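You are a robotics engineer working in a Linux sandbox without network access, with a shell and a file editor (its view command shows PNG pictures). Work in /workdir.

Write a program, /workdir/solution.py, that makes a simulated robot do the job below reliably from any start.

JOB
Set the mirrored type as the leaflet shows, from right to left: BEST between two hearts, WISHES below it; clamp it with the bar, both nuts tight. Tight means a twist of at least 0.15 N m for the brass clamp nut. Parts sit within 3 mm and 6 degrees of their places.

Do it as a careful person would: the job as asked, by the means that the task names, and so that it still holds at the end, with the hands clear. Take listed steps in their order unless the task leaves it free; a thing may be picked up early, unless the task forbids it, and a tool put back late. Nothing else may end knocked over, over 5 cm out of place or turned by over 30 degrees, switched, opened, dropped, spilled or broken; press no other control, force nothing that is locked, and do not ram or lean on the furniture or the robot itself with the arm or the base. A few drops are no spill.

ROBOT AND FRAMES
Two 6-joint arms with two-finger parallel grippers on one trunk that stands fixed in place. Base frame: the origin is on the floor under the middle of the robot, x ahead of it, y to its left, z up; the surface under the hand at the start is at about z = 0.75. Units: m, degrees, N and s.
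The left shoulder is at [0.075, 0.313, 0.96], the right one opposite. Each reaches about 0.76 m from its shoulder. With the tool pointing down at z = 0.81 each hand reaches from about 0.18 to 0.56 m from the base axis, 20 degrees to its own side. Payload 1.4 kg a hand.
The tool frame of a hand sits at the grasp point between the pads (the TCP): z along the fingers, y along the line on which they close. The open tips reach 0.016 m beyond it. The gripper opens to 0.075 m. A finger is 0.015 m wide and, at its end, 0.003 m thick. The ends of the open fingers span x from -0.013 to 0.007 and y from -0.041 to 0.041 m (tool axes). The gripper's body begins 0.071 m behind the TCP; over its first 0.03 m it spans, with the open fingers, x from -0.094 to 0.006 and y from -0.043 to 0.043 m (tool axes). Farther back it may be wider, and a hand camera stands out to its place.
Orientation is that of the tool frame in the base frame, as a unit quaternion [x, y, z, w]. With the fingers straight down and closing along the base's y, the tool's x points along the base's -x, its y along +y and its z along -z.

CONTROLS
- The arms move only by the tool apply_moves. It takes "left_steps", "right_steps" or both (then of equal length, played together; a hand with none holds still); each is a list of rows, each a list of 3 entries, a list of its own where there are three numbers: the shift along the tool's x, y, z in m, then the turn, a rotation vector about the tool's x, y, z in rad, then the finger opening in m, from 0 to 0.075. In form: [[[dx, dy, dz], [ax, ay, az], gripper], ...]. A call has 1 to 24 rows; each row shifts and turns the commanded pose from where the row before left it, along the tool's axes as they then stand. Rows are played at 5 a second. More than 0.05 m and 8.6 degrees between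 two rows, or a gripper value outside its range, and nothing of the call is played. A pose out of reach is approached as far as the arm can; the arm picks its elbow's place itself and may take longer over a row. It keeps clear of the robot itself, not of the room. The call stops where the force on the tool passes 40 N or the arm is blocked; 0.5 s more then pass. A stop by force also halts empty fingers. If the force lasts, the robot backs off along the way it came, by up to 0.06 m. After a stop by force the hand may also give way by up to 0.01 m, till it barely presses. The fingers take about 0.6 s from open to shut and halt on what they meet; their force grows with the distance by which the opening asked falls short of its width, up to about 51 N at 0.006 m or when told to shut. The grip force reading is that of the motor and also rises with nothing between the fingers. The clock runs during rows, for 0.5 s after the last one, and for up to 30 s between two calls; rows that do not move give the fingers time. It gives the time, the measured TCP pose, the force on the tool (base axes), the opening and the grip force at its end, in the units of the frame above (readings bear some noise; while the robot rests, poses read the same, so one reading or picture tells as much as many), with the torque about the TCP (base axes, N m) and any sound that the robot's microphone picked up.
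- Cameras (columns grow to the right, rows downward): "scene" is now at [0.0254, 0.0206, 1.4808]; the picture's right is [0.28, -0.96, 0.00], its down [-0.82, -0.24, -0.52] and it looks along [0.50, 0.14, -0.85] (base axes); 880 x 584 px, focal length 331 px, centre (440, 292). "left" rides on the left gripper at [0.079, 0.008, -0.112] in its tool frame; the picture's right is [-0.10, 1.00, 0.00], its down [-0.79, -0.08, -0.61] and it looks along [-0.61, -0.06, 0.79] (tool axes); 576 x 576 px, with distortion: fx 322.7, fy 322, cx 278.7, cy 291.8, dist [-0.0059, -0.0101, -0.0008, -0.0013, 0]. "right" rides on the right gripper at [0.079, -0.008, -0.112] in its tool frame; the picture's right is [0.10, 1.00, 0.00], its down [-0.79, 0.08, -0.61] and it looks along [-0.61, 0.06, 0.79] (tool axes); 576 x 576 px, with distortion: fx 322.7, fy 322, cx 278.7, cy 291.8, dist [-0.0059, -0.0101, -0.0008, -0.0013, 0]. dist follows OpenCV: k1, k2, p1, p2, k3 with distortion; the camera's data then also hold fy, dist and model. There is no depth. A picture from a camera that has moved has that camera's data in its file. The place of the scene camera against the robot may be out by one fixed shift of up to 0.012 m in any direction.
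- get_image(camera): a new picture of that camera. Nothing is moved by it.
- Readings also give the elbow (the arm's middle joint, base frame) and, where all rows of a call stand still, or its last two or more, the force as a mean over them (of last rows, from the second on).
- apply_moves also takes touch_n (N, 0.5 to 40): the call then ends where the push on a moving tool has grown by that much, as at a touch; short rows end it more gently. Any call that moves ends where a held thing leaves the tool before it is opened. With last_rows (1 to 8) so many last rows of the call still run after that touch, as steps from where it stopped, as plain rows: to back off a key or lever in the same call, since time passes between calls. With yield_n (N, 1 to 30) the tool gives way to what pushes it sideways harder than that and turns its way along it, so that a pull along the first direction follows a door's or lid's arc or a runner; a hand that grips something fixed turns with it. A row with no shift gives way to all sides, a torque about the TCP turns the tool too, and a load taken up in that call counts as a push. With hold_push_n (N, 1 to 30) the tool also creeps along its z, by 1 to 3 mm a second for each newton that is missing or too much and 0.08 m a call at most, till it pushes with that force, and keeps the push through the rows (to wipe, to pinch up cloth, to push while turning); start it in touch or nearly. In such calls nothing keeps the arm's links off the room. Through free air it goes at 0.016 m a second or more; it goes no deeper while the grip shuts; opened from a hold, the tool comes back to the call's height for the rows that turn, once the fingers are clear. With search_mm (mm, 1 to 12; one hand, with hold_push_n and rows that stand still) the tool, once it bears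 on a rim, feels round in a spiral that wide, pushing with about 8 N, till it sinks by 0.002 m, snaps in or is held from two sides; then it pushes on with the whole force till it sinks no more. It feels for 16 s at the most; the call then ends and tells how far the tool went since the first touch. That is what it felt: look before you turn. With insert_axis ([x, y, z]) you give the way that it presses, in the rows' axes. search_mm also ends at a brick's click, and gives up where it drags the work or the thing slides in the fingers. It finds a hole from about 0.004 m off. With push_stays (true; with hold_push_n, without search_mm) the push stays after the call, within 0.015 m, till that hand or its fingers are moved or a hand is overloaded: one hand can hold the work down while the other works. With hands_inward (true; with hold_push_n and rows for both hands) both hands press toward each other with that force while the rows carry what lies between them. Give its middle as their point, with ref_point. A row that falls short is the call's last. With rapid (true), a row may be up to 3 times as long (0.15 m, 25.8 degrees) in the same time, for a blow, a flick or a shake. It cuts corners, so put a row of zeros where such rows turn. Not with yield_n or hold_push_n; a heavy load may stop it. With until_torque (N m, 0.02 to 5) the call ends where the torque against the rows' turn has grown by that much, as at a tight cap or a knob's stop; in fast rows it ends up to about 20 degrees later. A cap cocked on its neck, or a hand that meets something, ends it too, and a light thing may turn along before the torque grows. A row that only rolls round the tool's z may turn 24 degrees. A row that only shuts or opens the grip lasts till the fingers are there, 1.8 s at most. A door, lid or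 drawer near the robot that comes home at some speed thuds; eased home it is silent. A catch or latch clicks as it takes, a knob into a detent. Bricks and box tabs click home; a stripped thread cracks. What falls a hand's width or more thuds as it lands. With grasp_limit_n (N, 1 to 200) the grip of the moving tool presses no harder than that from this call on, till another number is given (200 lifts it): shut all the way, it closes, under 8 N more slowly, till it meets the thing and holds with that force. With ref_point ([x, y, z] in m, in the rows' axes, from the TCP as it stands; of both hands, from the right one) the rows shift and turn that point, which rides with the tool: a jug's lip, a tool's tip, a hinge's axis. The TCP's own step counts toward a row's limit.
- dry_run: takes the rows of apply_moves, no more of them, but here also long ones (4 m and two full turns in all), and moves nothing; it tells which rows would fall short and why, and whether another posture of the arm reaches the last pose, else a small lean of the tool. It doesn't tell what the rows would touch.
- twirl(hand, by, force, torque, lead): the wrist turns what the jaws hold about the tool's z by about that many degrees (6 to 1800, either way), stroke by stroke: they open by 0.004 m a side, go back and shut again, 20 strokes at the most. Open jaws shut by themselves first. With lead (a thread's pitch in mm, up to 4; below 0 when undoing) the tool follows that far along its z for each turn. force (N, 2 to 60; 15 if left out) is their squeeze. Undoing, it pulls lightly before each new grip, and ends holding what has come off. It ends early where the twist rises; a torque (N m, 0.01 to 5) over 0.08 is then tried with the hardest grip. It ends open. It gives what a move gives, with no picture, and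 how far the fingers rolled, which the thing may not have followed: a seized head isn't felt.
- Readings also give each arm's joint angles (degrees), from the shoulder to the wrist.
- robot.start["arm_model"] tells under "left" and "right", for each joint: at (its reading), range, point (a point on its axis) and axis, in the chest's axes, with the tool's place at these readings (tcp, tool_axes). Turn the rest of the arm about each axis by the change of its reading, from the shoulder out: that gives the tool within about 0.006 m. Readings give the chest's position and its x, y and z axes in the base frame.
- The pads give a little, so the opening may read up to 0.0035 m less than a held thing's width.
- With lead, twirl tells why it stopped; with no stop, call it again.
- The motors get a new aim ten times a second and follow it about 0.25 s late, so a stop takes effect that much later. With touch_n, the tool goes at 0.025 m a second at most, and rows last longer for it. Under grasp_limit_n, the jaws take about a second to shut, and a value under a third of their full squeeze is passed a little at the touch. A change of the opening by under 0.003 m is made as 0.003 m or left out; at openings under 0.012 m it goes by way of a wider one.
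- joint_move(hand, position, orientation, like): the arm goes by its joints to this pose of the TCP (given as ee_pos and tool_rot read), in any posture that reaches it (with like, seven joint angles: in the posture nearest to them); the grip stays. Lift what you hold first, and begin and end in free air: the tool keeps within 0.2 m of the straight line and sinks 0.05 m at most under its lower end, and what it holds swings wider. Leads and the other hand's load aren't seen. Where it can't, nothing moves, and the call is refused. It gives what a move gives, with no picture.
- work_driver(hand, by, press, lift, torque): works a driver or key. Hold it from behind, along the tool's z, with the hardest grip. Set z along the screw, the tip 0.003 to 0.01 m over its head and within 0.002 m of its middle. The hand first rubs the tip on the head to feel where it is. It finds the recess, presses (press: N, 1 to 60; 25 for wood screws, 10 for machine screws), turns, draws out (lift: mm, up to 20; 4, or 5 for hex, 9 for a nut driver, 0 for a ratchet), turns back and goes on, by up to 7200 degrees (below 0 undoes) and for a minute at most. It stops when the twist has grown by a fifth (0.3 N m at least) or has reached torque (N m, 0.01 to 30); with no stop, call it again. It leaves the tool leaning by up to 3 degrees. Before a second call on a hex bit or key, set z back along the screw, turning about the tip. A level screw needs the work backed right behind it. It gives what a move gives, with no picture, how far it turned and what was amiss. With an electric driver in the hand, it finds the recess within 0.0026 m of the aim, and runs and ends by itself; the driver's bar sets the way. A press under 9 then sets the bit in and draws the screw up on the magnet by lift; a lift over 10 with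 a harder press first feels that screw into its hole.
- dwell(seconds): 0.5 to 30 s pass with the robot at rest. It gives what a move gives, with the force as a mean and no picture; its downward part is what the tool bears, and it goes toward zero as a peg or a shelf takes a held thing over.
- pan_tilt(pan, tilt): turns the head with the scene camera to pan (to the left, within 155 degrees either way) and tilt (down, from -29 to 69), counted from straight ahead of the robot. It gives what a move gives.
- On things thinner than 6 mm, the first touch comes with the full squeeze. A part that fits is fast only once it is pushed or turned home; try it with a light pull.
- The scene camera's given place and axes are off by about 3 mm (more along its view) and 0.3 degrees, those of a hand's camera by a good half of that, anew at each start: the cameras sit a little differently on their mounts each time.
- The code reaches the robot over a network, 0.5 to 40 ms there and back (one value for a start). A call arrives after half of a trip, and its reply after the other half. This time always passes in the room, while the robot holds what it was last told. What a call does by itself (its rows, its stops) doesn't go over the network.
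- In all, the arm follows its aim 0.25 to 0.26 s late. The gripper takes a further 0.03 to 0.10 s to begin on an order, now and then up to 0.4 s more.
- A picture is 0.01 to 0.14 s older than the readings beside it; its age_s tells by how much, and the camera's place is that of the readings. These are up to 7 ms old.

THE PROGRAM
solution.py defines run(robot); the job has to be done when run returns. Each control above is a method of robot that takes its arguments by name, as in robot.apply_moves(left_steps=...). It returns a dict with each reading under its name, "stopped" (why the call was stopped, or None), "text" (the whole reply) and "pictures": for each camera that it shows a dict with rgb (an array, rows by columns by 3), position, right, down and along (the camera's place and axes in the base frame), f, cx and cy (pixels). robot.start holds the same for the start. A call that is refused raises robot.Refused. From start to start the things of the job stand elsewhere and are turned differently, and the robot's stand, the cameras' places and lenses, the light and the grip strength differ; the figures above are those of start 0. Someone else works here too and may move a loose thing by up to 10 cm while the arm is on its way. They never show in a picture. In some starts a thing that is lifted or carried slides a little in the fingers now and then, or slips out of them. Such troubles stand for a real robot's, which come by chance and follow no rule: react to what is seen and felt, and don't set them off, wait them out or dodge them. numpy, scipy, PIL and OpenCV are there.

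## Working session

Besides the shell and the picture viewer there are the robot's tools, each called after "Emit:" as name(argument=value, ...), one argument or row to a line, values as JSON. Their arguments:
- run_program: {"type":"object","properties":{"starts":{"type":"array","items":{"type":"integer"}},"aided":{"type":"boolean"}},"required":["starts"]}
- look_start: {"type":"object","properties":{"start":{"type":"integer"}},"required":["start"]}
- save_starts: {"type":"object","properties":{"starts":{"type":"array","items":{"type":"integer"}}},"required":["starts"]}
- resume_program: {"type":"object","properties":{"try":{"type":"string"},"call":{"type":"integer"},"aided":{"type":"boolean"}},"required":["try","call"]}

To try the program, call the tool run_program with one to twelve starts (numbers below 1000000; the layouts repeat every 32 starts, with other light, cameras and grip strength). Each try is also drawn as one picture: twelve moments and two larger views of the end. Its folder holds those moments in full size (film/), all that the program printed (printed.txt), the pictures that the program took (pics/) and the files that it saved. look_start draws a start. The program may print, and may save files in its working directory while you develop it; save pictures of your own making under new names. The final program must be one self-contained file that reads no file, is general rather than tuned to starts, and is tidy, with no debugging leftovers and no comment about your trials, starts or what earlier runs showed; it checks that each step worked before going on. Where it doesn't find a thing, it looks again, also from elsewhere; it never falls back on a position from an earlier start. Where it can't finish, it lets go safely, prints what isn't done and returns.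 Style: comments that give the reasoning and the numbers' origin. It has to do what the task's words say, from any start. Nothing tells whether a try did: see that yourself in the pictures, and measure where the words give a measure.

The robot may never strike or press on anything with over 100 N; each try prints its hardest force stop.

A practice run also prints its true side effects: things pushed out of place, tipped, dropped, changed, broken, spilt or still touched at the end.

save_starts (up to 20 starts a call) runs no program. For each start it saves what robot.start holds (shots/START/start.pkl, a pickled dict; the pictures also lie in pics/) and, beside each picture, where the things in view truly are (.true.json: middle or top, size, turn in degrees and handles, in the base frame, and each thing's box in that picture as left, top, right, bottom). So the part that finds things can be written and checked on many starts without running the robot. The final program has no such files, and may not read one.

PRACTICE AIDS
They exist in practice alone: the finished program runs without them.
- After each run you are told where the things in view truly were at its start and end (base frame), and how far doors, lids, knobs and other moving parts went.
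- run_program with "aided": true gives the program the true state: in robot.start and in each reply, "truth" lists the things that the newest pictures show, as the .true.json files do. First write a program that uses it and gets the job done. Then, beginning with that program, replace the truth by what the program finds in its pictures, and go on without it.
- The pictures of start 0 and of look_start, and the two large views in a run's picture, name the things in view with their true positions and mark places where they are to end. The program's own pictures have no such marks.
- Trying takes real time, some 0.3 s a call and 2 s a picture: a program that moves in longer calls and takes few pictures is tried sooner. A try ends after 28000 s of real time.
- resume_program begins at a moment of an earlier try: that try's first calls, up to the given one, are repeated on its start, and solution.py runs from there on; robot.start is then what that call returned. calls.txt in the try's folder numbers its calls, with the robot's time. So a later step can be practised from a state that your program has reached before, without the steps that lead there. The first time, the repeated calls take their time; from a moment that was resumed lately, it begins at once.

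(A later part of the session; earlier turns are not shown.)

```bash
cd /workdir && cat src/k_plan.py src/j_find.py
```

```text
# ---------------------------------------------------------------- choosing grips and stopovers
# A part that lies on its side, points the wrong way or is on the wrong arm's side can't go home in
# one grip. It is then put down on the free desk in front of the board and taken anew.

HOVER = 0.045          # from here a grip is looked at; it clears a block of 30 mm
GRIP_STEP = 10         # degrees between the grips round one closing line
TIP = 17 * MM          # from the TCP to the fingertips
SLACK = 12 * MM        # how much wider than a part the fingers come down


def upward(tools):
    """The steepest way up that keeps a part between the open fingers."""
    closing = tools[..., :3, 1]
    return unit(EZ - closing * closing[..., 2:])


def lifted(tools, by):
    tools = tools.copy()
    tools[..., :3, 3] += by * upward(tools)
    return tools


def finger_room(tools, gap, boxes):
    """The distance between the fingers' ends, taken closely, and the boxes."""
    fingers = np.concatenate([finger_points(gap, side, range(17, -14, -3)) for side in (-1, 1)])
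    return gaps(fingers @ np.swapaxes(tools[..., :3, :3], -1, -2) + tools[..., None, :3, 3], boxes, 0.01).min(-1)


class Grips:
    """All grips on one kind of part: tool poses in its frame by jaw, turn and variant."""

    def __init__(self, kind):
        jaws = [jaw._replace(closing=sign * jaw.closing) for sign in (1, -1) for jaw in kind.jaws]
        variants = list(itertools.product(enumerate(kind.depths), kind.asides, kind.tips))
        self.usual = len(kind.asides) * len(kind.tips)      # the second depth, square and in the middle
        self.tools = np.zeros((len(jaws), 360 // GRIP_STEP, len(variants), 4, 4))
        self.costs = np.zeros(self.tools.shape[:3])
        self.widths, self.leans = np.array([jaw.width * MM for jaw in jaws]), np.array([jaw.lean for jaw in jaws])
        for j, jaw in enumerate(jaws):
            for k in range(self.tools.shape[1]):
                approach = about(jaw.closing, k * GRIP_STEP) @ (-EZ if jaw.closing[2] == 0 else EX)
                T = pose(np.stack([np.cross(jaw.closing, approach), jaw.closing, approach], 1), jaw.middle * MM)
                self.tools[j, k] = [pose(about(EY, tip)) @ T @ pose(pos=[aside * MM, 0, depth * MM - TIP])
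                                    for (_, depth), aside, tip in variants]
            # The fingers must not meet the part anywhere but on those faces, as on a block's foot.
            clear = finger_room(self.tools[j], self.widths[j] + (4 + 0.1 * max(kind.tips)) * MM, kind.shape) > 1.8 * MM
            self.costs[j] = np.where(clear & [abs(aside) <= jaw.aside for _, aside, _ in variants], jaw.cost, np.inf)
        self.costs += [0.12 * rank ** 1.5 + 0.02 * abs(aside) + 0.03 * abs(tip) for (rank, _), aside, tip in variants]


GRIPS = {kind: Grips(kind) for kind in (Block, Nut, Bar)}


def strain(hand, tools):
    """The cost of reaching these tool poses from above; one more grip would cost 1."""
    cost = np.full(tools.shape[:-2], np.inf)
    steep = tools[..., 2, 2] < -np.cos(np.radians(52))
    room = np.minimum(hand.room(tools[steep]), hand.room(lifted(tools[steep], HOVER)))
    cost[steep] = np.where(room > 6, 0.8 * np.clip((22 - room) / 16, 0, 1) ** 2 + 0.4 * (1 + tools[steep][:, 2, 2]), np.inf)
    return cost


def obliqueness(hand, tools):
    """The sine of the angle between the vertical and the camera's sight to the fingertips. A picture
    tells a held part's range only to 2 mm, and this share of that goes sideways."""
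    return np.sqrt(1 - (tools[..., 2, :3] @ unit(hand.mount[:3, 3] - TIP * EZ)) ** 2)


def crowding(world, tools, gap, part):
    """The cost of what stands near these tool poses and the way down to them."""
    spare = np.min([world.clearance(lifted(tools, by), gap, [part], limit=0.012) for by in (0, 0.012, 0.026, HOVER)], 0)
    return np.where(spare > 0, 0.6 * np.clip(1 - spare / (4 * MM), 0, 1) ** 2, np.inf)


def grip_costs(hands, world, part, T, slack=SLACK, besides=0.0):
    """For the part at pose T, by hand, jaw, turn and variant, on top of the costs besides."""
    grips = GRIPS[type(part)]
    tools = T @ grips.tools
    costs = np.array([strain(hand, tools) for hand in hands]) + grips.costs + besides
    for j, width in enumerate(grips.widths):
        open_to = np.isfinite(costs[:, j]).any(0)
        if open_to.any():
            costs[:, j, open_to] += crowding(world, tools[j, open_to], width + slack, part)
    return costs


def stopovers(world, part, count=10):
    """Poses in which the part could be put down, at the freest spots, and what each costs."""
    spots = desk_grid(world.chase, (-0.18, -0.12), (-0.27, 0.27))
    others = np.array([other.pose[:2, 3] for other in world.parts if other is not part] + [[0, 0]])
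    length = [0, 0.2 if isinstance(part, Bar) else 0]
    near = np.linalg.norm(np.maximum(np.abs(spots[:, None, :2] - others) - length, 0), axis=2).min(1)
    crowd = np.where(near > 0.045, np.clip((0.11 - near) / 0.06, 0, 1) ** 2, np.inf)
    order = crowd + np.abs(spots[:, 1] - world.chase[1, 3])
    poses, costs = [], []
    for _ in range(count):
        best = order.argmin()
        order = order + 0.3 * np.exp(-(np.linalg.norm(spots - spots[best], axis=1) / 0.04) ** 2)
        if isinstance(part, Nut):
            turns = [(about(EX, flip), 0.0) for flip in (0, 180)]
        elif isinstance(part, Bar):
            turns = [(world.chase[:3, :3] @ about(EZ, yaw), 0.0) for yaw in (0, 180)]
        else:
            stances = [(np.eye(3), 0.0)] + [(about(axis, sign * tilt), 0.3) for axis, tilt in ((EX, 90), (EY, 100.4)) for sign in (1, -1)]
            turns = [(about(EZ, yaw) @ stance, cost) for stance, cost in stances for yaw in range(0, 360, 30)]
        poses += [resting(part, R, spots[best], DESK_Z) for R, _ in turns]
        costs += [crowd[best] + cost for _, cost in turns]
    return np.array(poses), np.array(costs)


class Move:
    """One grip. The fingers come down at approach and turn the part square to them, which gives grip.
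    The part goes home if stopover is None, else it is let go at release to lie there."""

    def __init__(self, cost, hand, approach, grip, width, stopover=None, release=None):
        self.cost, self.hand, self.approach, self.grip, self.width = cost, hand, approach, grip, width
        self.stopover, self.release = stopover, release


def plan(hands, world, part, homing, direct=True):
    """The first move of the cheapest sequence; homing gives the cost of going home with each grip.
    A block whose letter isn't known yet has to stand upright on the desk first."""
    grips = GRIPS[type(part)]
    squared = np.repeat(grips.tools[:, :, ::len(part.tips)], len(part.tips), 2)
    unread = isinstance(part, Block) and part.glyph is None
    places, place_costs = stopovers(world, part)
    upright = np.abs(places[:, 2, 2]) > 0.99
    # At a stopover only the reach and the desk are weighed at first, for one variant of each grip.
    tools = places[:, None, None] @ grips.tools[:, :, grips.usual]
    points, keep = gripper_points(0.035)
    above = np.array([(T[..., 2, :3] @ points[::3].T - keep[::3]).min(-1) + T[..., 2, 3] > DESK_Z - 2 * MM for T in tools])
    there = np.array([np.where(above, strain(hand, tools), np.inf) for hand in hands], np.float32)
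    # Letting go with a lean is like holding the part by a neighbouring turn of the same jaw.
    steps = np.arange(-4, 5)
    limits = np.where(upright[:, None], grips.leans, np.minimum(grips.leans, GRIP_STEP))[..., None]
    leaning = np.array([np.roll(there, -step, -1) + place_costs[:, None, None]
                        + np.where(abs(step) * GRIP_STEP <= limits, 0.5 * (step * GRIP_STEP / (limits + 1)) ** 2, np.inf)
                        for step in steps], np.float32)
    putting, there = leaning.min(0), there + grips.costs.min(-1) + 1
    remaining = np.where(upright | (not unread), (there + homing.min(-1)[:, None]).min((0, 2, 3)), np.inf)
    for _ in range(3):
        onward = (putting + remaining[:, None, None]).min(1)
        remaining = np.minimum(remaining, (there + onward[:, None]).min((0, 2, 3)))

    taking = grip_costs(hands, world, part, part.pose) + 1
    costs = taking + homing + (0 if direct and not unread else np.inf)
    h, j, k, v = np.unravel_index(costs.argmin(), costs.shape)
    best = Move(costs.min(), hands[h], grips.tools[j, k, v], squared[j, k, v], grips.widths[j])
    bounds = taking + onward[..., None]
    for h, j, k, v in zip(*np.unravel_index(np.argsort(bounds, None)[:80], bounds.shape)):
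        if bounds[h, j, k, v] >= best.cost - 0.05:
            break
        ahead, grip = leaning[:, h, :, j, k] + remaining, squared[j, k, v]
        s, p = np.unravel_index(np.argsort(ahead, None)[:16], ahead.shape)
        turns = tools[p, j, (k + steps[s]) % tools.shape[2], :3, :3] @ grip[:3, :3].T
        releases = np.array([resting(part, R, spot, DESK_Z) for R, spot in zip(turns, places[p, :3, 3])])
        costs = taking[h, j, k, v] + ahead[s, p] + crowding(world, releases @ grip, grips.widths[j] + SLACK, part)
        if costs.min() < best.cost:
            best = Move(costs.min(), hands[h], grips.tools[j, k, v], grip, grips.widths[j],
                        places[p[costs.argmin()]], releases[costs.argmin()])
    return best
# ---------------------------------------------------------------- finding parts in pictures

REACH_PX = 4.0      # an edge this far from the model's no longer counts
BORDER = 50         # pixels round the maps, so that a shifted model may hang over


def trace(view):
    """Gives the view its sharp edges, and for 8 directions a map of the nearness (0 to 255) of one."""
    if view.nearness is not None:
        return
    weighted = view.channels[..., :2] * np.float32([1.0, 0.85])
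    gx, gy = (cv2.Sobel(weighted, cv2.CV_32F, *d, scale=0.125) for d in ((1, 0), (0, 1)))
    size = np.hypot(gx, gy)
    # A shadow's slope stays when it is blurred; a real edge's falls to half.
    sharp = size - np.hypot(cv2.GaussianBlur(gx, (0, 0), 2.0), cv2.GaussianBlur(gy, (0, 0), 2.0))
    warm = sharp[..., 1] > sharp[..., 0]
    gx, gy, sharp = (np.where(warm, a[..., 1], a[..., 0]) for a in (gx, gy, sharp))
    grain = np.median(np.abs(sharp[view.free > 0])) * np.maximum(1.0, 90 / view.smooth[..., 1])
    view.edges = (cv2.Canny((gx * 4000).astype(np.int16), (gy * 4000).astype(np.int16), 60, 120, L2gradient=True) > 0) \
        & (sharp > 0.004 + 2.0 * grain) & (view.free > 0)
    direction = np.arctan2(gy, gx) / (np.pi / 8)
    maps = []
    for k in range(8):
        far = cv2.distanceTransform((~(view.edges & (np.abs((direction - k + 4) % 8 - 4) < 1.1))).astype(np.uint8), cv2.DIST_L2, 3)
        maps.append(np.where(view.free > 0, 255 * np.maximum(0, 1 - far / REACH_PX), UNKNOWN).astype(np.uint8))
    view.nearness = np.pad(maps, ((0, 0), (BORDER, BORDER), (BORDER, BORDER)), constant_values=UNKNOWN)


UNKNOWN = 100      # what a hidden edge counts: more than bare wood, less than a match


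def nearness(view, points, tangents, shifts):
    """The nearness of a like edge for each point and each shift in whole pixels."""
    px = view.project(points)
    along = view.project(points + 0.2 * MM * tangents) - px
    bins = np.rint(np.arctan2(along[:, 1], along[:, 0]) / (np.pi / 8) + 4).astype(int) % 8
    _, h, w = view.nearness.shape
    x, y = np.clip(np.rint(px).astype(int) + BORDER, 0, [w - 1, h - 1]).T
    return view.nearness.take(((bins * h + y) * w + x)[:, None] + (shifts[:, 1] * w + shifts[:, 0]), mode="clip")


def square(reach, step):
    line = np.arange(-int(reach / step + 1e-6), int(reach / step + 1e-6) + 1) * step
    return np.stack(np.meshgrid(line, line), -1).reshape(-1, 2)


def sweep(views, kind, poses, moves):
    """How well the kind's outline fits in each of the poses, shifted by each of the moves."""
    total, count, middle = np.zeros((len(poses), len(moves))), np.zeros(len(poses)), poses[:, :3, 3].mean(0)
    for view in views:
        eyes = np.einsum("nij,ni->nj", poses[:, :3, :3], view.camera[:3, 3] - poses[:, :3, 3])
        which, edge = np.nonzero(kind.visible(kind.coarse, eyes[:, None]))
        points, tangents = (np.einsum("nij,nj->ni", poses[which, :3, :3], kind.coarse[edge, k:k + 3]) for k in (0, 3))
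        shifts = np.rint(view.project(middle + moves) - view.project(middle)).astype(int)
        values = nearness(view, points + poses[which, :3, 3], tangents, shifts)
        total += np.add.reduceat(values, np.searchsorted(which, np.arange(len(poses))), dtype=np.uint16)
        count += np.bincount(which, minlength=len(poses))
    return total / count[:, None] / 255


FACE_STEP = 0.5 * MM
FACE_LINE = (np.arange(52) - 25.5) * FACE_STEP
FACE = np.stack(np.broadcast_arrays(FACE_LINE[:, None], FACE_LINE[None, :], 14.6 * MM), -1)


def letter_template(outlines):
    sheet = np.full((42 * 8, 38 * 8), 255, np.uint8)      # 21 by 19 mm of the face, drawn 8 times as fine
    cv2.fillPoly(sheet, [np.rint(o[:, 1::-1] / FACE_STEP * 8 + [151.5, 167.5]).astype(np.int32) for o in outlines], 0)
    return cv2.GaussianBlur(cv2.resize(sheet, (38, 42), interpolation=cv2.INTER_AREA).astype(np.float32), (0, 0), 1.1)


TEMPLATES = {name: letter_template(outlines) for name, outlines in OUTLINES.items()}


def read_letter(T, views):
    """The glyph, its match (1 is perfect), the pose with the glyph the right way up, and the weight of
    the evidence; the weight is 0 where no view shows the face."""
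    names, matches, weight = list(TEMPLATES), np.zeros((2, len(TEMPLATES))), 0.0
    for view in views:
        sight = apply(inv(T), view.camera[:3, 3]) - EZ * LETTER_TOP * MM
        px = view.project(apply(T, FACE))
        if unit(sight)[2] > 0.3 and view.sees(px[8:-8, 8:-8], 1).mean() > 0.95:
            face = view.sample(view.smooth[..., 1], px)
            trust = (unit(sight)[2] * 0.2 / np.linalg.norm(sight)) ** 2
            matches += trust * np.array([[cv2.matchTemplate(image, TEMPLATES[name], cv2.TM_CCOEFF_NORMED).max() for name in names]
                                         for image in (face, face[::-1, ::-1].copy())])
            weight += trust
    turned, best = np.unravel_index(matches.argmax(), matches.shape)
    return names[best], matches.max() / max(weight, 1e-6), T @ HALF_TURN if turned else T, weight


def support(part, views):
    """How well the views bear the part out, from 0 to 1: the share of its edges that show, less the
    edges within its outline that it doesn't explain. Each view may be off by 2 pixels."""
    total, count, shifts = 0.0, 0.0, square(2, 1)
    for view in views:
        edges = part.edges(apply(inv(part.pose), view.camera[:3, 3]))
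        edges = edges[view.sees(view.project(apply(part.pose, edges[:, :3])))]
        if len(edges) < 25:
            continue
        values = nearness(view, apply(part.pose, edges[:, :3]), edges[:, 3:6] @ part.pose[:3, :3].T, shifts) / 255
        shares = np.clip(2.2 * values - 0.9, 0, 1).mean(0)
        total, count = total + shares.max() * len(edges), count + len(edges)
    return total / (count + 8)


def slid(views, T, reach=12):
    """A bar's pose, moved lengthwise by up to reach mm to where its ends fit best."""
    along = np.arange(-reach, reach + 0.1, 0.5)
    poses = np.array([T @ pose(pos=y * MM * EY) for y in along])
    return poses[np.argmax(sweep(views, Bar, poses, np.zeros((1, 3)))[:, 0] - 0.0005 * np.abs(along))]


def refine(part, views, sigma=loose(3, 8), radii=(4, 3, 2)):
    """Fits the part's pose, reads a block's letter, and returns the support."""
    prior = part.pose
    part.pose = fit_pose(views, part.edges, part.pose, sigma, radii)[0]
    if isinstance(part, Bar):
        part.pose = fit_pose(views, part.edges, slid(views, part.pose), sigma, (3, 2))[0]
    if isinstance(part, Block):
        glyph, match, T, weight = read_letter(part.pose, views)
        if weight > max(0.1, 1.2 * part.evidence) and match > 0.7:
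            part.glyph, part.evidence = glyph, weight
            part.pose = fit_pose(views, part.edges, T, sigma, (3, 2), prior=prior @ inv(part.pose) @ T)[0]
        elif weight > 0.5 and match < 0.7:
            return support(part, views) - 0.15
    return support(part, views)


def settled(part):
    """The part's pose, made to lie exactly in a stance if it is within 6 degrees of it."""
    T = part.pose.copy()
    for (stance, _), mirror in itertools.product(part.stances, SIGNS):
        level = stance[2] * (mirror if isinstance(part, Nut) else [*mirror[:2], 1])
        if T[2, :3] @ level > np.cos(np.radians(6)):
            T[:3, :3] = T[:3, :3] @ rotation(np.cross(level, T[2, :3]))
    if isinstance(part, Nut):      # it looks the same in any turn about its axis, so x is made level
        x = unit(np.cross(EZ, T[:3, 2]) + 1e-3 * T[:3, 0] * [1, 1, 0])
        T[:3, :3] = np.stack([x, np.cross(T[:3, 2], x), T[:3, 2]], 1)
    return T


def resting(kind, R, spot, floor):
    return pose(R, [spot[0], spot[1], floor - (kind.hull @ R[2]).min()])


def resting_poses(kind, world, spot, reach, step=10):
    """How a part of this kind can lie near the spot: flat, or leaning on an edge."""
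    x, y, _ = apply(inv(world.chase), spot)
    beyond = {(-1, 0): -0.065 - x, (1, 0): x - 0.125, (0, 1): y - 0.33, (0, -1): -0.33 - y}
    floors = [(z, np.eye(3)) for z in np.unique(world.floor(spot + square(0.7 * reach, 0.7 * reach) @ [EX, EY]))]
    for out, gap in beyond.items():
        if gap == max(beyond.values()) and abs(gap - 0.012) < reach:
            axis = world.chase[:3, :3] @ np.cross(EZ, [*out, 0])
            floors += [(DESK_Z, about(axis, tilt)) for tilt in ((23,) if kind is Block else (25, 47))]
    if (np.abs([x, y]) < CHASE_HALF).all():      # with one edge in a pocket, or on the type
        floors += [(CHASE_Z - 5 * MM, world.chase[:3, :3] @ about(sign * axis, 20) @ world.chase[:3, :3].T)
                   for axis in (EX, EY) for sign in (1, -1)]
    poses = []
    for (z, lean), (stance, period) in itertools.product(floors, kind.stances):
        for yaw in range(0, max(period, 1), step):
            R = lean @ about(EZ, yaw) @ stance
            poses.append(resting(kind, R, spot, z))
    return np.array(poses)


def showing(views, spot, most=4):
    """The views that show the spot's surroundings, the most complete and nearest first."""
    around = spot + np.column_stack([square(0.02, 0.01), np.zeros(25)])
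    seen = [(view.sees(view.project(around)).mean(), np.linalg.norm(view.camera[:3, 3] - spot), view) for view in views]
    return [view for share, away, view in sorted(seen, key=lambda s: s[1] / (s[0] + 0.01) ** 2) if share > 0.6 and away < 0.42][:most]


def warmth(part, views):
    """The colour that the part shows. Wood and brass are warm; patterns in the carpet or the paper aren't."""
    inner = apply(part.pose, 0.7 * part.hull)
    return np.median([np.percentile(np.log(view.sample(view.smooth, view.project(inner))) @ MIX[:, 1], 60) for view in views])


def identify(views, world, spot, kinds=(Block, Nut), reach=0.018):
    """The part that fits best near the spot, and its support."""
    views, best = showing(views, spot), (0.0, None)
    moves = np.column_stack([square(reach, 2 * MM), np.zeros(len(square(reach, 2 * MM)))])
    for kind in kinds if views else ():
        poses = resting_poses(kind, world, spot, reach)
        scores = sweep(views, kind, poses, moves)
        tried = []
        for k in np.argsort(-scores.max(1)):
            T = shifted(poses[k], moves[scores[k].argmax()])
            if scores[k].max() < max(0.42, scores.max() - 0.1) or len(tried) == (6 if kind is Block else 2):
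                break
            if all(min(angle(T, other), angle(T @ HALF_TURN, other)) > 13 or distance(T, other) > 6 * MM for other in tried):
                tried.append(T)
                part = kind(T)
                part.screens = world.type_boxes
                merit = refine(part, views) * (warmth(part, views) > kind.warmth)
                best = max(best, (merit, part), key=lambda b: b[0])
    return best


def clutter(view, world, parts):
    """The length of unexplained edge per area round each pixel, in 1/pixel."""
    trace(view)
    clean = view.without(world.scenery)
    # The chase is grey but for its arrow, so what is warmer in colour there lies on it.
    top = view.without(placed(world.chase, [box((-44, -124, -1), (44, 124, 0))]), 0).free < view.free
    if top.any():
        warm = np.log(view.smooth[top]) @ MIX[:, 1]
        top[top] = warm > np.percentile(warm, 10) + 0.4
        clean.free |= cv2.dilate(top.astype(np.uint8), np.ones((7, 7), np.uint8)) & view.free
        clean.hide(apply(world.chase, ARROW), 6)
    for part in parts:
        clean.hide(apply(part.pose, part.hull), 5)
    for line in world.lines:
        local = apply(inv(view.camera), line)
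        cv2.polylines(clean.free, [np.rint(view.pixels(local[local[:, 2] > 0.03])).astype(np.int32)], False, 0, 9)
    return cv2.GaussianBlur((view.edges * clean.free).astype(np.float32), (0, 0), 11)


def discover(views, world, spots, log=None):
    """Adds to the world the parts that the views show near these spots."""
    cells = np.unique(np.rint((spots[:, None, :2] + square(0.02, 0.004)).reshape(-1, 2) / 0.004), axis=0) * 0.004
    cells = cells @ [EX, EY]
    cells = cells[apply(inv(world.chase), cells)[:, 0] > DESK_FRONT + 0.008]
    cells[:, 2] = np.maximum(world.floor(cells) + 0.009, DESK_Z + 0.018)
    pixels = [view.project(cells) for view in views]
    ranges = np.array([np.linalg.norm(cells - view.camera[:3, 3], axis=1) for view in views])
    seen = np.array([view.sees(px, 10) for view, px in zip(views, pixels)]) & (ranges < 0.42)
    untried, found, busy = np.ones(len(cells), bool), [], None
    for _ in range(40):
        if busy is None:
            busy = np.array([view.sample(clutter(view, world, world.parts), px) * view.focal[0] for view, px in zip(views, pixels)])
            busy = (np.sqrt(busy / ranges * MM) * seen).sum(0) ** 2 / (seen.sum(0) + 0.2) ** 2
        best = np.argmax(busy * untried)
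        if busy[best] * untried[best] < 0.03:
            break
        merit, part = identify(views, world, cells[best])
        apart = part is not None and all(distance(part.pose, other.pose) > 0.016 for other in world.parts)
        if log is not None: log.append((busy[best], cells[best], merit, part, apart))
        if merit > 0.55 and apart:
            part.pose = settled(part)
            part.merit = merit - 0.1 * sum(distance(part.pose, doubt) < 0.012 for doubt in world.doubts)
            world.parts.append(part)
            found.append(part)
            busy = None
        untried &= np.linalg.norm(cells - cells[best], axis=1) > 0.014
    return found
```

```bash
cd /workdir && cat src/b_shapes.py src/e_parts.py src/f_world.py; cat dev/devlog.py dev/x_main.py
```

```text
# ---------------------------------------------------------------- solid shapes
# A box is a pose and three half sizes.

def box(low, high, unit_length=MM):
    low, high = np.array(low) * unit_length, np.array(high) * unit_length
    return pose(pos=(low + high) / 2), np.abs(high - low) / 2


def placed(T, boxes):
    return [(T @ frame, half) for frame, half in boxes]


SIGNS = np.array(list(itertools.product((-1, 1), repeat=3)))


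def corners(boxes):
    return np.concatenate([apply(frame, SIGNS * half) for frame, half in boxes])


def gaps(points, boxes, limit=0.03):
    """Each point's distance from the nearest box, below 0 inside one, and no more than limit."""
    flat = points.reshape(-1, 3)
    out = np.full(len(flat), limit)
    x, y, z = np.ascontiguousarray(flat.T)
    for frame, half in boxes:
        middle, span = frame[:3, 3], np.abs(frame[:3, :3]) @ half + limit
        near = np.flatnonzero((np.abs(y - middle[1]) < span[1]) & (z < middle[2] + span[2]))
        near = near[np.abs(x[near] - middle[0]) < span[0]]
        if len(near):
            beyond = np.abs((flat[near] - middle) @ frame[:3, :3]) - half
            gap = np.linalg.norm(np.maximum(beyond, 0), axis=1) + np.minimum(beyond.max(1), 0)
            out[near] = np.minimum(out[near], gap)
    return out.reshape(points.shape[:-1])


def in_sight(points, eye, boxes):
    """Which points an eye, or eyes of shape (n, 1, 3), see past the boxes. Points on a box's
    surface count as outside it."""
    seen = True
    for frame, half in boxes:
        start, way = apply(inv(frame), points), (eye - points) @ frame[:3, :3] + 1e-9
        a, b = (0.1 * MM - half - start) / way, (half - 0.1 * MM - start) / way
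        low, high = np.minimum(a, b), np.maximum(a, b)
        enter = np.maximum(np.maximum(low[..., 0], low[..., 1]), low[..., 2])
        leave = np.minimum(np.minimum(high[..., 0], high[..., 1]), high[..., 2])
        seen = seen & ((enter > leave) | (leave < 0) | (enter > 1))
    return seen


# A finger as the other hand's camera shows it, in mm and tool axes: at each z, how far it reaches
# back along x and how thick it is. Its front edge is straight, at x = 7.
FINGER = np.array([[-62, -90, 25], [-50, -90, 24], [-36, -70, 18], [-22, -45, 12], [-12, -34, 7], [0, -21, 5], [17, -4, 2.5]])
FINGER_FRONT = 7


def finger_points(gap, side, levels):
    points = []
    for z in levels:
        back, thick = (np.interp(z, FINGER[:, 0], FINGER[:, k]) for k in (1, 2))
        for x in np.linspace(back, FINGER_FRONT, int((FINGER_FRONT - back) / (7 if z > -20 else 14)) + 2):
            points += [[x * MM, side * (gap / 2 + y * MM), z * MM] for y in (0, thick)]
    return np.array(points)


def gripper_points(gap):
    """Points on the outside of the hand, and for each the distance that it should keep."""
    fingers = np.concatenate([finger_points(gap, side, (17, 11, 4, -4, -12, -22, -36, -50)) for side in (-1, 1)])
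    body = [(x, y, z) for x in np.linspace(-94, 7, 5) for y in (-45, -15, 15, 45) for z in (-55, -85)]
    wrist = [(-44 + 36 * np.cos(a), 36 * np.sin(a), z) for a in np.arange(8) * np.pi / 4 for z in (-130, -195)]
    camera = [(x, y, z) for x, z in ((92, -105), (74, -108), (104, -128), (45, -112)) for y in (-20, 0, 20)]
    points = np.concatenate([fingers, np.array(body + wrist + camera) * MM])
    # The tips are steered by sight; farther up, an error of 2 degrees in the hand's lean adds to that.
    return points, np.minimum(1.5 * MM + 0.035 * np.linalg.norm(points - [0, 0, 0.017], axis=1), 6 * MM)
# ---------------------------------------------------------------- the loose parts
# Sizes (mm) were fitted to close pictures. A block's frame lies in its middle: z toward the letter,
# x the letter's up. Its foot sticks out along x, and the bar clamps it there.

FOOT_TOP, BODY_TOP, LETTER_TOP, FOOT_HALF, BODY_HALF, WIDTH_HALF = -7, 14.1, 15, 14.9, 11, 10

# The mirrored letters as traced from above, "right,up" in mm; further outlines are holes.
LETTERS = {
    "heart": ["0,5 -2,6.8 -4.5,7.6 -7.2,6.3 -8.65,3.35 -7.8,.4 0,-7.6 7.8,.4 8.65,3.35 7.2,6.3 4.5,7.6 2,6.8"],
    "B": ["8.2,9.4 -2,9.4 -5.4,8.3 -6.9,6.2 -7.1,4 -6.3,2.1 -4.4,.6 -7,-.9 -8.2,-3.3 -8.1,-5.5 -7,-7.4 -5,-8.7 "
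          "-2.2,-9.4 8.2,-9.4", "4.4,1.8 -.8,1.8 -2.7,2.5 -3.3,4.2 -2.8,5.9 -1,6.6 4.4,6.6",
          "4.4,-6.6 -1.6,-6.6 -3.6,-5.8 -4.4,-3.8 -3.7,-1.8 -1.8,-1 4.4,-1"],
    "E": ["7.7,9.4 -7.1,9.4 -7.1,6.6 3.8,6.6 3.8,1.6 -6.3,1.6 -6.3,-1.3 3.8,-1.3 3.8,-6.6 -7.7,-6.6 -7.7,-9.4 7.7,-9.4"],
    "S": ["-1.5,9.4 -4.2,8.8 -6.4,7.1 -7.3,4.9 -3.8,4.4 -2.1,6.4 .9,6.8 2.8,6.2 3.6,4.4 2.5,2.7 -3.9,1 -6.3,-.4 "
          "-7.8,-3 -7.4,-6.2 -5.7,-8.1 -3.2,-9.2 1.9,-9.4 5,-8.5 7,-6.8 8,-4.6 4.4,-4 2.6,-6.3 -.6,-6.7 -3.3,-5.8 "
          "-4.1,-3.9 -2.6,-2 3.2,-.5 5.6,.7 7.2,3.3 6.8,6.6 5.1,8.3 2.3,9.3"],
    "T": ["8.1,9.4 -8.1,9.4 -8.1,6.6 -1.9,6.6 -1.9,-9.4 1.9,-9.4 1.9,6.6 8.1,6.6"],
    "W": ["-8.8,9.4 -5.4,-9.4 -2.4,-9.4 0,4.5 2.4,-9.4 5.4,-9.4 8.8,9.4 6.2,9.4 3.8,-4.5 1.3,9.4 -1.3,9.4 -3.8,-4.5 "
          "-6.2,9.4"],
    "I": ["1.9,9.4 -1.9,9.4 -1.9,-9.4 1.9,-9.4"],
    "H": ["-4.2,9.4 -8,9.4 -8,-9.4 -4.2,-9.4 -4.2,-1.25 4.2,-1.25 4.2,-9.4 8,-9.4 8,9.4 4.2,9.4 4.2,1.9 -4.2,1.9"],
    "A": ["2.2,9.4 -2.2,9.4 -8.8,-9.4 -5.2,-9.4 -3.6,-4.6 3.6,-4.6 5.2,-9.4 8.8,-9.4", "0,6 2.5,-1.7 -2.5,-1.7"],
    "F": ["6.9,9.4 -7,9.4 -7,6.5 3.1,6.5 3.1,.4 -6.7,.4 -6.7,-2.5 3.1,-2.5 3.1,-9.4 6.9,-9.4"],
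    "N": ["8,9.4 3.6,9.4 -4.6,-4.4 -4.6,9.4 -8,9.4 -8,-9.4 -3.5,-9.4 4.6,4.6 4.6,-9.4 8,-9.4"],
}
OUTLINES = {name: [np.array([[float(up), -float(right), LETTER_TOP] for right, up in (p.split(",") for p in text.split())]) * MM
                   for text in texts] for name, texts in LETTERS.items()}
LETTER_EDGES = {name: np.concatenate([edge_points(outline, DARKER, 2 * MM) for outline in outlines])
                for name, outlines in OUTLINES.items()}
HALF_TURN = pose(about(EZ, 180))


def ring(radius, z, count, kind=ANY):
    turn = np.arange(count) * 2 * np.pi / count
    c, s, flat = np.cos(turn), np.sin(turn), 0 * turn
    return np.column_stack([c * radius * MM, s * radius * MM, flat + z * MM, np.sign(z) * -s, np.sign(z) * c, flat, flat + kind])


def block_outline(step):
    profile = [(FOOT_HALF, -15), (FOOT_HALF, FOOT_TOP), (BODY_HALF, FOOT_TOP), (BODY_HALF, BODY_TOP)]
    profile += [(-x, z) for x, z in reversed(profile)]
    ends = np.array([[(x, y, z) for x, z in profile] for y in (-WIDTH_HALF, WIDTH_HALF)]) * MM
    return np.concatenate([edge_points(end, ANY, step, trim=0.8 * MM) for end in ends]
                          + [edge_points(pair, ANY, step, False, 1 * MM) for pair in zip(*ends)])


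# Two faces that the fingers can take: the closing line, the faces' middle and distance, the lean about
# that line from which the part safely falls into its first stance, how far beside the middle the
# fingers may lie, and the cost of a poor hold.
Jaw = collections.namedtuple("Jaw", "closing middle width lean aside cost")


class Part:
    """A loose thing. Its kind gives
    shape, hull:  its boxes and its outermost points;
    fine, coarse: its edges;
    warmth:       the least log(red / blue) that it shows under any light;
    stances:      how it can lie, each with the turn after which it looks the same;
    jaws, depths: where it is gripped, and how far the fingertips pass a jaw's middle, the best first;
    asides, tips: how far they lie beside it, and by how much the closing line may be tipped."""

    glyph, evidence, merit, home = None, 0.0, 1.0, False
    asides, tips = (0, 3, -3), (0,)
    screens = ()      # boxes that may hide some of it

    def __init__(self, T):
        self.pose = T

    @property
    def boxes(self):
        return placed(self.pose, self.shape)

    @property
    def name(self):
        return (self.glyph + " " if self.glyph else "") + type(self).__name__.lower()

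    @classmethod
    def visible(cls, edges, eye):
        return in_sight(edges[:, :3], eye, cls.shape)

    def own_edges(self, eye):
        return self.fine[self.visible(self.fine, eye)]

    def edges(self, eye):
        """Those that show to an eye at this place in the part's frame."""
        own = self.own_edges(eye)
        return own[in_sight(own[:, :3], eye, placed(inv(self.pose), self.screens))] if self.screens else own


class Block(Part):
    shape = [box((-FOOT_HALF, -WIDTH_HALF, -15), (FOOT_HALF, WIDTH_HALF, FOOT_TOP)),
             box((-BODY_HALF, -WIDTH_HALF, -15), (BODY_HALF, WIDTH_HALF, BODY_TOP))]
    hull = corners(shape)
    fine, coarse, warmth = block_outline(2 * MM), block_outline(4.5 * MM), 0.25
    # Upright, on its T-shaped side, on its front (leaning on foot and top edge), on its letter.
    stances = [(np.eye(3), 180), (about(EX, 90), 360), (about(EY, 100.4), 360), (about(EX, 180), 180)]
    # It tips over at 35 degrees about x and at 46 about y.
    jaws = [Jaw(EX, 3.6 * EZ, 22, 20, 6, 0), Jaw(EY, 0 * EZ, 20, 30, 3, 0), Jaw(EZ, 0 * EZ, 30, 0, 3, 0.5),
            Jaw(EX, -11 * EZ, 29.8, 20, 3, 0.4)]
    depths, asides = (7, 3, 0), (0, 3, -3, 6, -6)

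    def own_edges(self, eye):
        own = super().own_edges(eye)
        if self.glyph is None or unit(eye - EZ * LETTER_TOP * MM)[2] < 0.3:
            return own
        # The letter is raised and dark all over: on the camera's side its outline is that of its base.
        letter = LETTER_EDGES[self.glyph].copy()
        letter[(np.cross(letter[:, 3:6], EZ) * (eye - letter[:, :3])).sum(1) > 0, 2] = BODY_TOP * MM
        # The face's own rim is so close to the letter that the two would be mistaken from afar.
        return np.concatenate([own[(own[:, 2] < (BODY_TOP - 0.1) * MM) | (np.linalg.norm(eye) < 0.165)], letter])


class Nut(Part):
    """A knurled disc, 24 by 10 mm less its bevels, with its axis along z. Four boxes stand in for it."""
    shape = [(pose(about(EZ, turn)), np.array([11.1, 4.6, 5]) * MM) for turn in (0, 45, 90, 135)]
    hull = np.concatenate([ring(12, z, 24)[:, :3] for z in (-5, 5)])
    fine = np.concatenate([ring(11.1, z, 36) for z in (-4.6, 4.6)] + [ring(3.1, z, 12, DARKER) for z in (-5, 5)])
    coarse, warmth = fine[::2], 0.8
    stances = [(np.eye(3), 0), (about(EX, 90), 180)]
    jaws, depths = [Jaw(about(EZ, turn) @ EX, 0 * EZ, 24, 40, 3, 0) for turn in range(0, 180, 15)], (3, 1, -1)

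    @classmethod
    def visible(cls, edges, eye):
        way = unit(eye - edges[:, :3])
        from_side = (way[..., :2] * unit(edges[:, :2])).sum(-1) > 0
        return (way[..., 2] * np.sign(edges[:, 2]) > 0.15) | (from_side & (edges[:, 6] == ANY))


BAR_GRIP = 92      # from the bar's middle; the fingers have room only beyond the rows' ends, at 70
OTHER_END = pose(about(EZ, 180), [0, -2 * BAR_GRIP * MM, 0])


def bar_outline():
    """Only the rounded ends tell where the bar lies lengthwise, so their points lie closer. The holes
    are left out, as their two rims are mistaken for each other."""
    end = np.array([(9.45, 116.7), (8.6, 118.8), (6.45, 119.7), (-6.45, 119.7), (-8.6, 118.8), (-9.45, 116.7)])
    edges = []
    for sign, z in itertools.product((1, -1), (-3.8, 3.8)):
        rim = np.column_stack([sign * np.vstack([end, -end[0]]) - [0, BAR_GRIP], np.full(7, z)]) * MM
        edges += [edge_points(rim[:6], ANY, 1 * MM, False), edge_points(rim[5:], ANY, 4 * MM, False)]
    return np.concatenate(edges)


class Bar(Part):
    """240 by 19 by 8 mm, less its bevels. Its frame lies where it is gripped, y toward the nearer end."""
    shape = [box((-9.45, -119.7 - BAR_GRIP, -3.8), (9.45, 119.7 - BAR_GRIP, 3.8))]
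    hull = np.array([(x, y - BAR_GRIP, z) for x in (-10, 10) for y in range(-120, 121, 10) for z in (-4, 4)]) * MM
    fine = coarse = bar_outline()
    stances = [(np.eye(3), 360)]
    # It may lie so far ahead that only a hand that leans forward reaches it.
    jaws, depths, asides, tips = [Jaw(EX, 0 * EZ, 19.2, 0, 0, 0)], (4, 2), (0,), (0, 4, -4, 8, -8, 12, -12, 16, -16, 20, -20)
# ---------------------------------------------------------------- what stands on the desk

class World:
    """The parts, and the fixed things as they were measured from the chase's top, in mm."""

    def __init__(self, chase):
        self.chase, self.parts = chase, []
        self.seen = chase      # as a hand's camera last showed it; the loose board may creep a little
        self.unseen = []       # where parts may lie that aren't known yet
        self.doubts = []       # where a part was thought to be that a close look didn't bear out
        desk, board, studs = ((z - CHASE_Z) / MM for z in (DESK_Z, BOARD_Z, STUD_TOP_Z))
        self.ground = placed(chase, [box((-600, -900, -200), (600, 900, desk)), box((-65, -330, -200), (125, 330, board))])
        self.studs = placed(chase, [box((-3, y - 3, 0), (3, y + 3, studs)) for y in (-STUD_Y / MM, STUD_Y / MM)])
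        self.frame = placed(chase, [box((-53, -133, -50), (53, 133, 0))])      # the chase in its brackets
        # Behind the board: the leaflet, which leans back by 28 degrees, a box, an organiser and pens.
        leaflet = placed(pose(about(EY, 28), [0.135, 0, desk * MM]), [box((0, 172, -50), (100, 600, 305))])
        self.behind = placed(chase, leaflet + [box((225, -70, -50), (500, 172, 70)), box((178, -240, -50), (500, -140, 85)),
                                               box((205, -700, -50), (500, -70, 150))])
        self.rests = placed(chase, [box((78, y - 5, board), (114, y + 5, -4)) for y in (-60, 60)])
        # What shows edges in a picture without being a loose part: solid things, and the outlines of
        # the board and of the desk's front, and the board's label.
        self.scenery = (self.studs + self.rests + placed(chase, [box((-54, -134, board), (54, 134, 0)),
                                                                 box((-61, 248, board), (-46, 325, board))]))
        outlines = [rectangle(0.095, 0.33, z * MM, 0.03) for z in (board, desk)] + [rectangle(0.3, 0.9, desk * MM, 0.045)]
        self.lines = [apply(chase, np.linspace(a, b, 30)) for outline in outlines for a, b in zip(outline, np.roll(outline, 1, 0))]

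    @property
    def type(self):
        """The blocks that are set, by pocket."""
        return {part.pocket: part for part in self.parts if isinstance(part, Block) and part.home}

    @property
    def type_boxes(self):
        return [one for k in self.type for one in placed(self.seen @ seat(k), Block.shape)]

    def floor(self, points):
        """The height of what lies under each point."""
        local = apply(inv(self.chase), points)[..., :2]

        def within(middle, half):
            return (np.abs(local - middle[:2]) < half).all(-1)

        on_type = np.any([within(POCKETS[k], 0.012) for k in self.type] + [within(EZ, 0)], 0)
        return np.select([on_type, within(EZ, CHASE_HALF), within(0.03 * EX, (0.095, 0.33))], [TYPE_TOP_Z, CHASE_Z, BOARD_Z], DESK_Z)

    def boxes(self, but=()):
        return (self.ground + self.studs + self.rests + self.frame + self.behind + self.unseen
                + [one for part in self.parts if part not in but for one in part.boxes])

    def clearance(self, tools, gap, but=(), carried=None, limit=0.03):
        """For each of the tool poses (n, 4, 4), the least distance that the hand has to spare.
        carried are further points in tool axes."""
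        points, keep = gripper_points(gap)
        if carried is not None:
            points, keep = np.concatenate([points, carried]), np.append(keep, np.full(len(carried), 2 * MM))
        spread = points @ tools[:, :3, :3].transpose(0, 2, 1) + tools[:, None, :3, 3]
        return (gaps(spread, self.boxes(but), limit) - keep).min(1)
import pickle, builtins
_LOG=[];_JOB=[]
_TXT=open('dev.txt','w',buffering=1)
def dbg(*a):
    with np.printoptions(precision=2,suppress=True,linewidth=200): print(*a,file=_TXT)
_look=Hand.look
_vinit=View.__init__;_RGB=[None]
def _vi(self,p,*a): _vinit(self,p,*a);_RGB[0]=np.asarray(p['rgb'])
View.__init__=_vi
def _logged_look(self,*a,**k):
    v=_look(self,*a,**k)
    v.index=len(_LOG)
    rec=dict(hand=self.name,camera=v.camera.copy(),tool=v.tool.copy(),given=v.given,q=v.q,gap=self.opening,errors=self.errors.copy(),mount=self.mount,focal=v.focal,centre=v.centre,dist=v.dist,tag=getattr(self,'tag',''),clock=self.reply['clock'],truth=self.reply.get('truth'))
    if _JOB: rec['parts']=[(type(p).__name__,p.pose.copy(),p.glyph) for p in _JOB[0].world.parts]+([(type(self.part).__name__,v.tool@inv(self.grip),self.part.glyph)] if self.part is not None else [])
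    if _JOB: rec['seen']=_JOB[0].world.seen
    rec['grip']=self.grip if self.part is not None else None;rec['width']=self.width
    _LOG.append(None)
    rec['png']=cv2.imencode('.png',_RGB[0][:400,:,::-1],[cv2.IMWRITE_PNG_COMPRESSION,1])[1]
    with open('views.pkl','ab') as f: pickle.dump(rec,f)
    rec.pop('png')
    return v
Hand.look=_logged_look
import os
def dev_job(robot):
    job=Job(robot);H,C=dev_setup(robot,{h.name:h for h in job.hands});job.world=World(C);_JOB.append(job)
    return job
def dev_setup(robot,H=None):
    """calibration cached per start"""
    key='/workdir/dev/cache/%s.pkl'%'_'.join('%.4f'%x for x in list(robot.start['pictures']['left']['position'])+list(robot.start['pictures']['scene']['position']))
    H=H or {n:Hand(robot,n) for n in HANDS}
    for h in H.values(): h.play(h.swing(h.q,h.joints(h.parking)[0]));h.parked=True
    if os.path.exists(key):
        C,st=pickle.load(open(key,'rb'))
        for n in HANDS: H[n].errors,H[n].samples=st[n];H[n].margin=TRAVEL_MARGIN
    else:
        C=find_chase(robot)
        for h in H.values(): h.tag='calib'; calibrate(h,World(C)); h.park(World(C)); h.tag=''; dbg(h.name,len(h.samples),np.degrees(h.errors[:6]),h.errors[6:9]*1000,np.degrees(h.errors[9:12]),h.errors[12:15]*1000)
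        pickle.dump((C,{n:(H[n].errors,H[n].samples) for n in HANDS}),open('cache_'+os.path.basename(key),'wb'))
    pickle.dump(dict(C=C),open('C.pkl','wb'))
    return H,C
_play=Hand.play
def _logged_play(self,*a,**k):
    r=_play(self,*a,**k)
    with open('moves.pkl','ab') as f: pickle.dump(dict(hand=self.name,q=self.q,cmd=inverse(self.name,self.command)[0],F=self.reply[self.name+'_ft_force'],M=self.reply[self.name+'_ft_torque'],stopped=self.reply["stopped"],tag=getattr(self,'tag',''),clock=self.reply['clock'],gap=self.opening),f)
    return r
Hand.play=_logged_play

CH=np.array([(.455,.04),(.505,.04),(.505,-.01),(.505,-.11),(.505,.09),(.455,.09),(.555,-.06)])
def true_chase(C): return np.append(CH[np.argmin(np.linalg.norm(CH-C[:2,3],axis=1))],CHASE_Z)
def truth_of(hand,C,k,reach=.015):
    P=true_chase(C)+POCKETS[k]+[0,0,.009]
    tr=[t for t in hand.reply.get('truth') or [] if 'block' in t['name'] and 'centre' in t and np.linalg.norm(np.array(t['centre'])-P)<reach]
    return [(t['name'].split()[-3],((np.array(t['centre'])-P)*1000).round().astype(int).tolist(),t['tilt'],t['yaw']) for t in tr]
def note(hand,tag,chase,k):
    rel=inv(chase)@hand.pose@inv(hand.grip)
    tr=[t for t in truth_of(hand,chase,k,.04) if np.linalg.norm(np.array(t[1])-(rel[:3,3]-seat(k)[:3,3])*1000)<9]
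    dbg('   '+tag.ljust(6),((apply(rel,CORNER)-POCKETS[k]-CORNER*[1,1,0])*1000).round(1),'rot',np.degrees(rotvec(rel[:3,:3])).round(1),*[('err',(np.array(t[1])-(rel[:3,3]-seat(k)[:3,3])*1000).round(1).tolist(),t[1:]) for t in tr])

import types
def truth(hand,word):
    c=true_chase(_JOB[0].world.chase)
    return [(((np.array(t['centre'])-c)*1000).round().astype(int).tolist(),t['tilt'],t['yaw']) for t in hand.reply.get('truth') or [] if word in t['name'] and 'centre' in t]

def checkpoint(job,name):
    st=dict(hands=[{k:v for k,v in h.__dict__.items() if k not in('robot','blank','part','reply')}|dict(part=None if h.part is None else (type(h.part).__name__,h.part.__dict__)) for h in job.hands],
            parts=[(type(p).__name__,p.__dict__) for p in job.world.parts],searches=job.searches,name=name,C=job.world.chase,seen=job.world.seen,clock=max(h.reply['clock'] for h in job.hands),
            start={'pictures':{h.name:dict(f=h.blank.focal[0],fy=h.blank.focal[1],cx=h.blank.centre[0]+.5,cy=h.blank.centre[1]+.5,dist=h.blank.dist,right=h.blank.given[:3,0],down=h.blank.given[:3,1],along=h.blank.given[:3,2],position=h.blank.given[:3,3]) for h in job.hands},
                   **{h.name+'_ee_pos':h.blank.tool[:3,3] for h in job.hands},**{h.name+'_tool_rot':Rotation.from_matrix(h.blank.tool[:3,:3]).as_quat() for h in job.hands}})
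    pickle.dump(st,open('cp_%s.pkl'%name,'wb'));dbg('CHECKPOINT',name,'t=%.1f'%st['clock'])
def dev_restore(robot,force=None):
    import glob
    best=None
    for f in sorted(glob.glob('/workdir/runs/*/cp_*.pkl')):
        st=pickle.load(open(f,'rb'))
        if abs(st['clock']-robot.start['clock'])<.3 and all(np.linalg.norm(h['command'][:3,3]-robot.start[h['name']+'_ee_pos'])<.02 for h in st['hands']): best=st;dbg('restored',f)
    st=pickle.load(open(force,'rb')) if force else best
    for p in st['start']['pictures'].values(): p.setdefault('rgb',np.zeros((576,576,3),np.uint8))
    job=Job(types.SimpleNamespace(start=st['start']));job.robot=robot
    def mk(kind,d):
        p=globals()[kind](None);p.__dict__.update(d);return p
    W=job.world=World(st['C']);W.seen=st['seen'];W.parts=[mk(*p) for p in st['parts']]
    pickle.dump(dict(C=st['C']),open('C.pkl','wb'))
    for h,d in zip(job.hands,st['hands']):
        h.__dict__.update(d);h.robot=robot;h.reply=robot.start;h.part=None if d['part'] is None else mk(*d['part'])
        if not h.parked: job.busy=h
    job.searches=st.get('searches',1);job.stage=st.get('name')
    _JOB.append(job);return job
import traceback
def _prepare(self):
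    H,C=dev_setup(self.robot,{h.name:h for h in self.hands});self.world=World(C);_JOB.append(self)
Job.prepare=_prepare
def _with_cp(name,label):
    f=getattr(Job,name)
    def g(self,*a):
        r=f(self,*a)
        if r is not False: checkpoint(self,label+''.join(str(x) for x in a))
        return r
    setattr(Job,name,g)
for _n,_l in (('survey','survey'),('set_type','type'),('lay_bar','bar'),('screw','screw')): _with_cp(_n,_l)
_run=run
_print=print
def run(robot):
    global print
    print=lambda *a,**k: _print(*a,**k) if k else (_print(*a),_print('>>',*a,file=_TXT))
    try:
        if robot.start['clock']>1:
            job=dev_restore(robot);st=job.stage
            try:
                if st.startswith(('survey','fill')): job.set_type()
                if st.startswith(('survey','fill','type')): job.lay_bar()
                job.tighten();print('DONE')
            except Failure as e: print('GAVE UP',e)
            job.finish()
        else: _run(robot)
    except Exception: dbg(traceback.format_exc());raise
```

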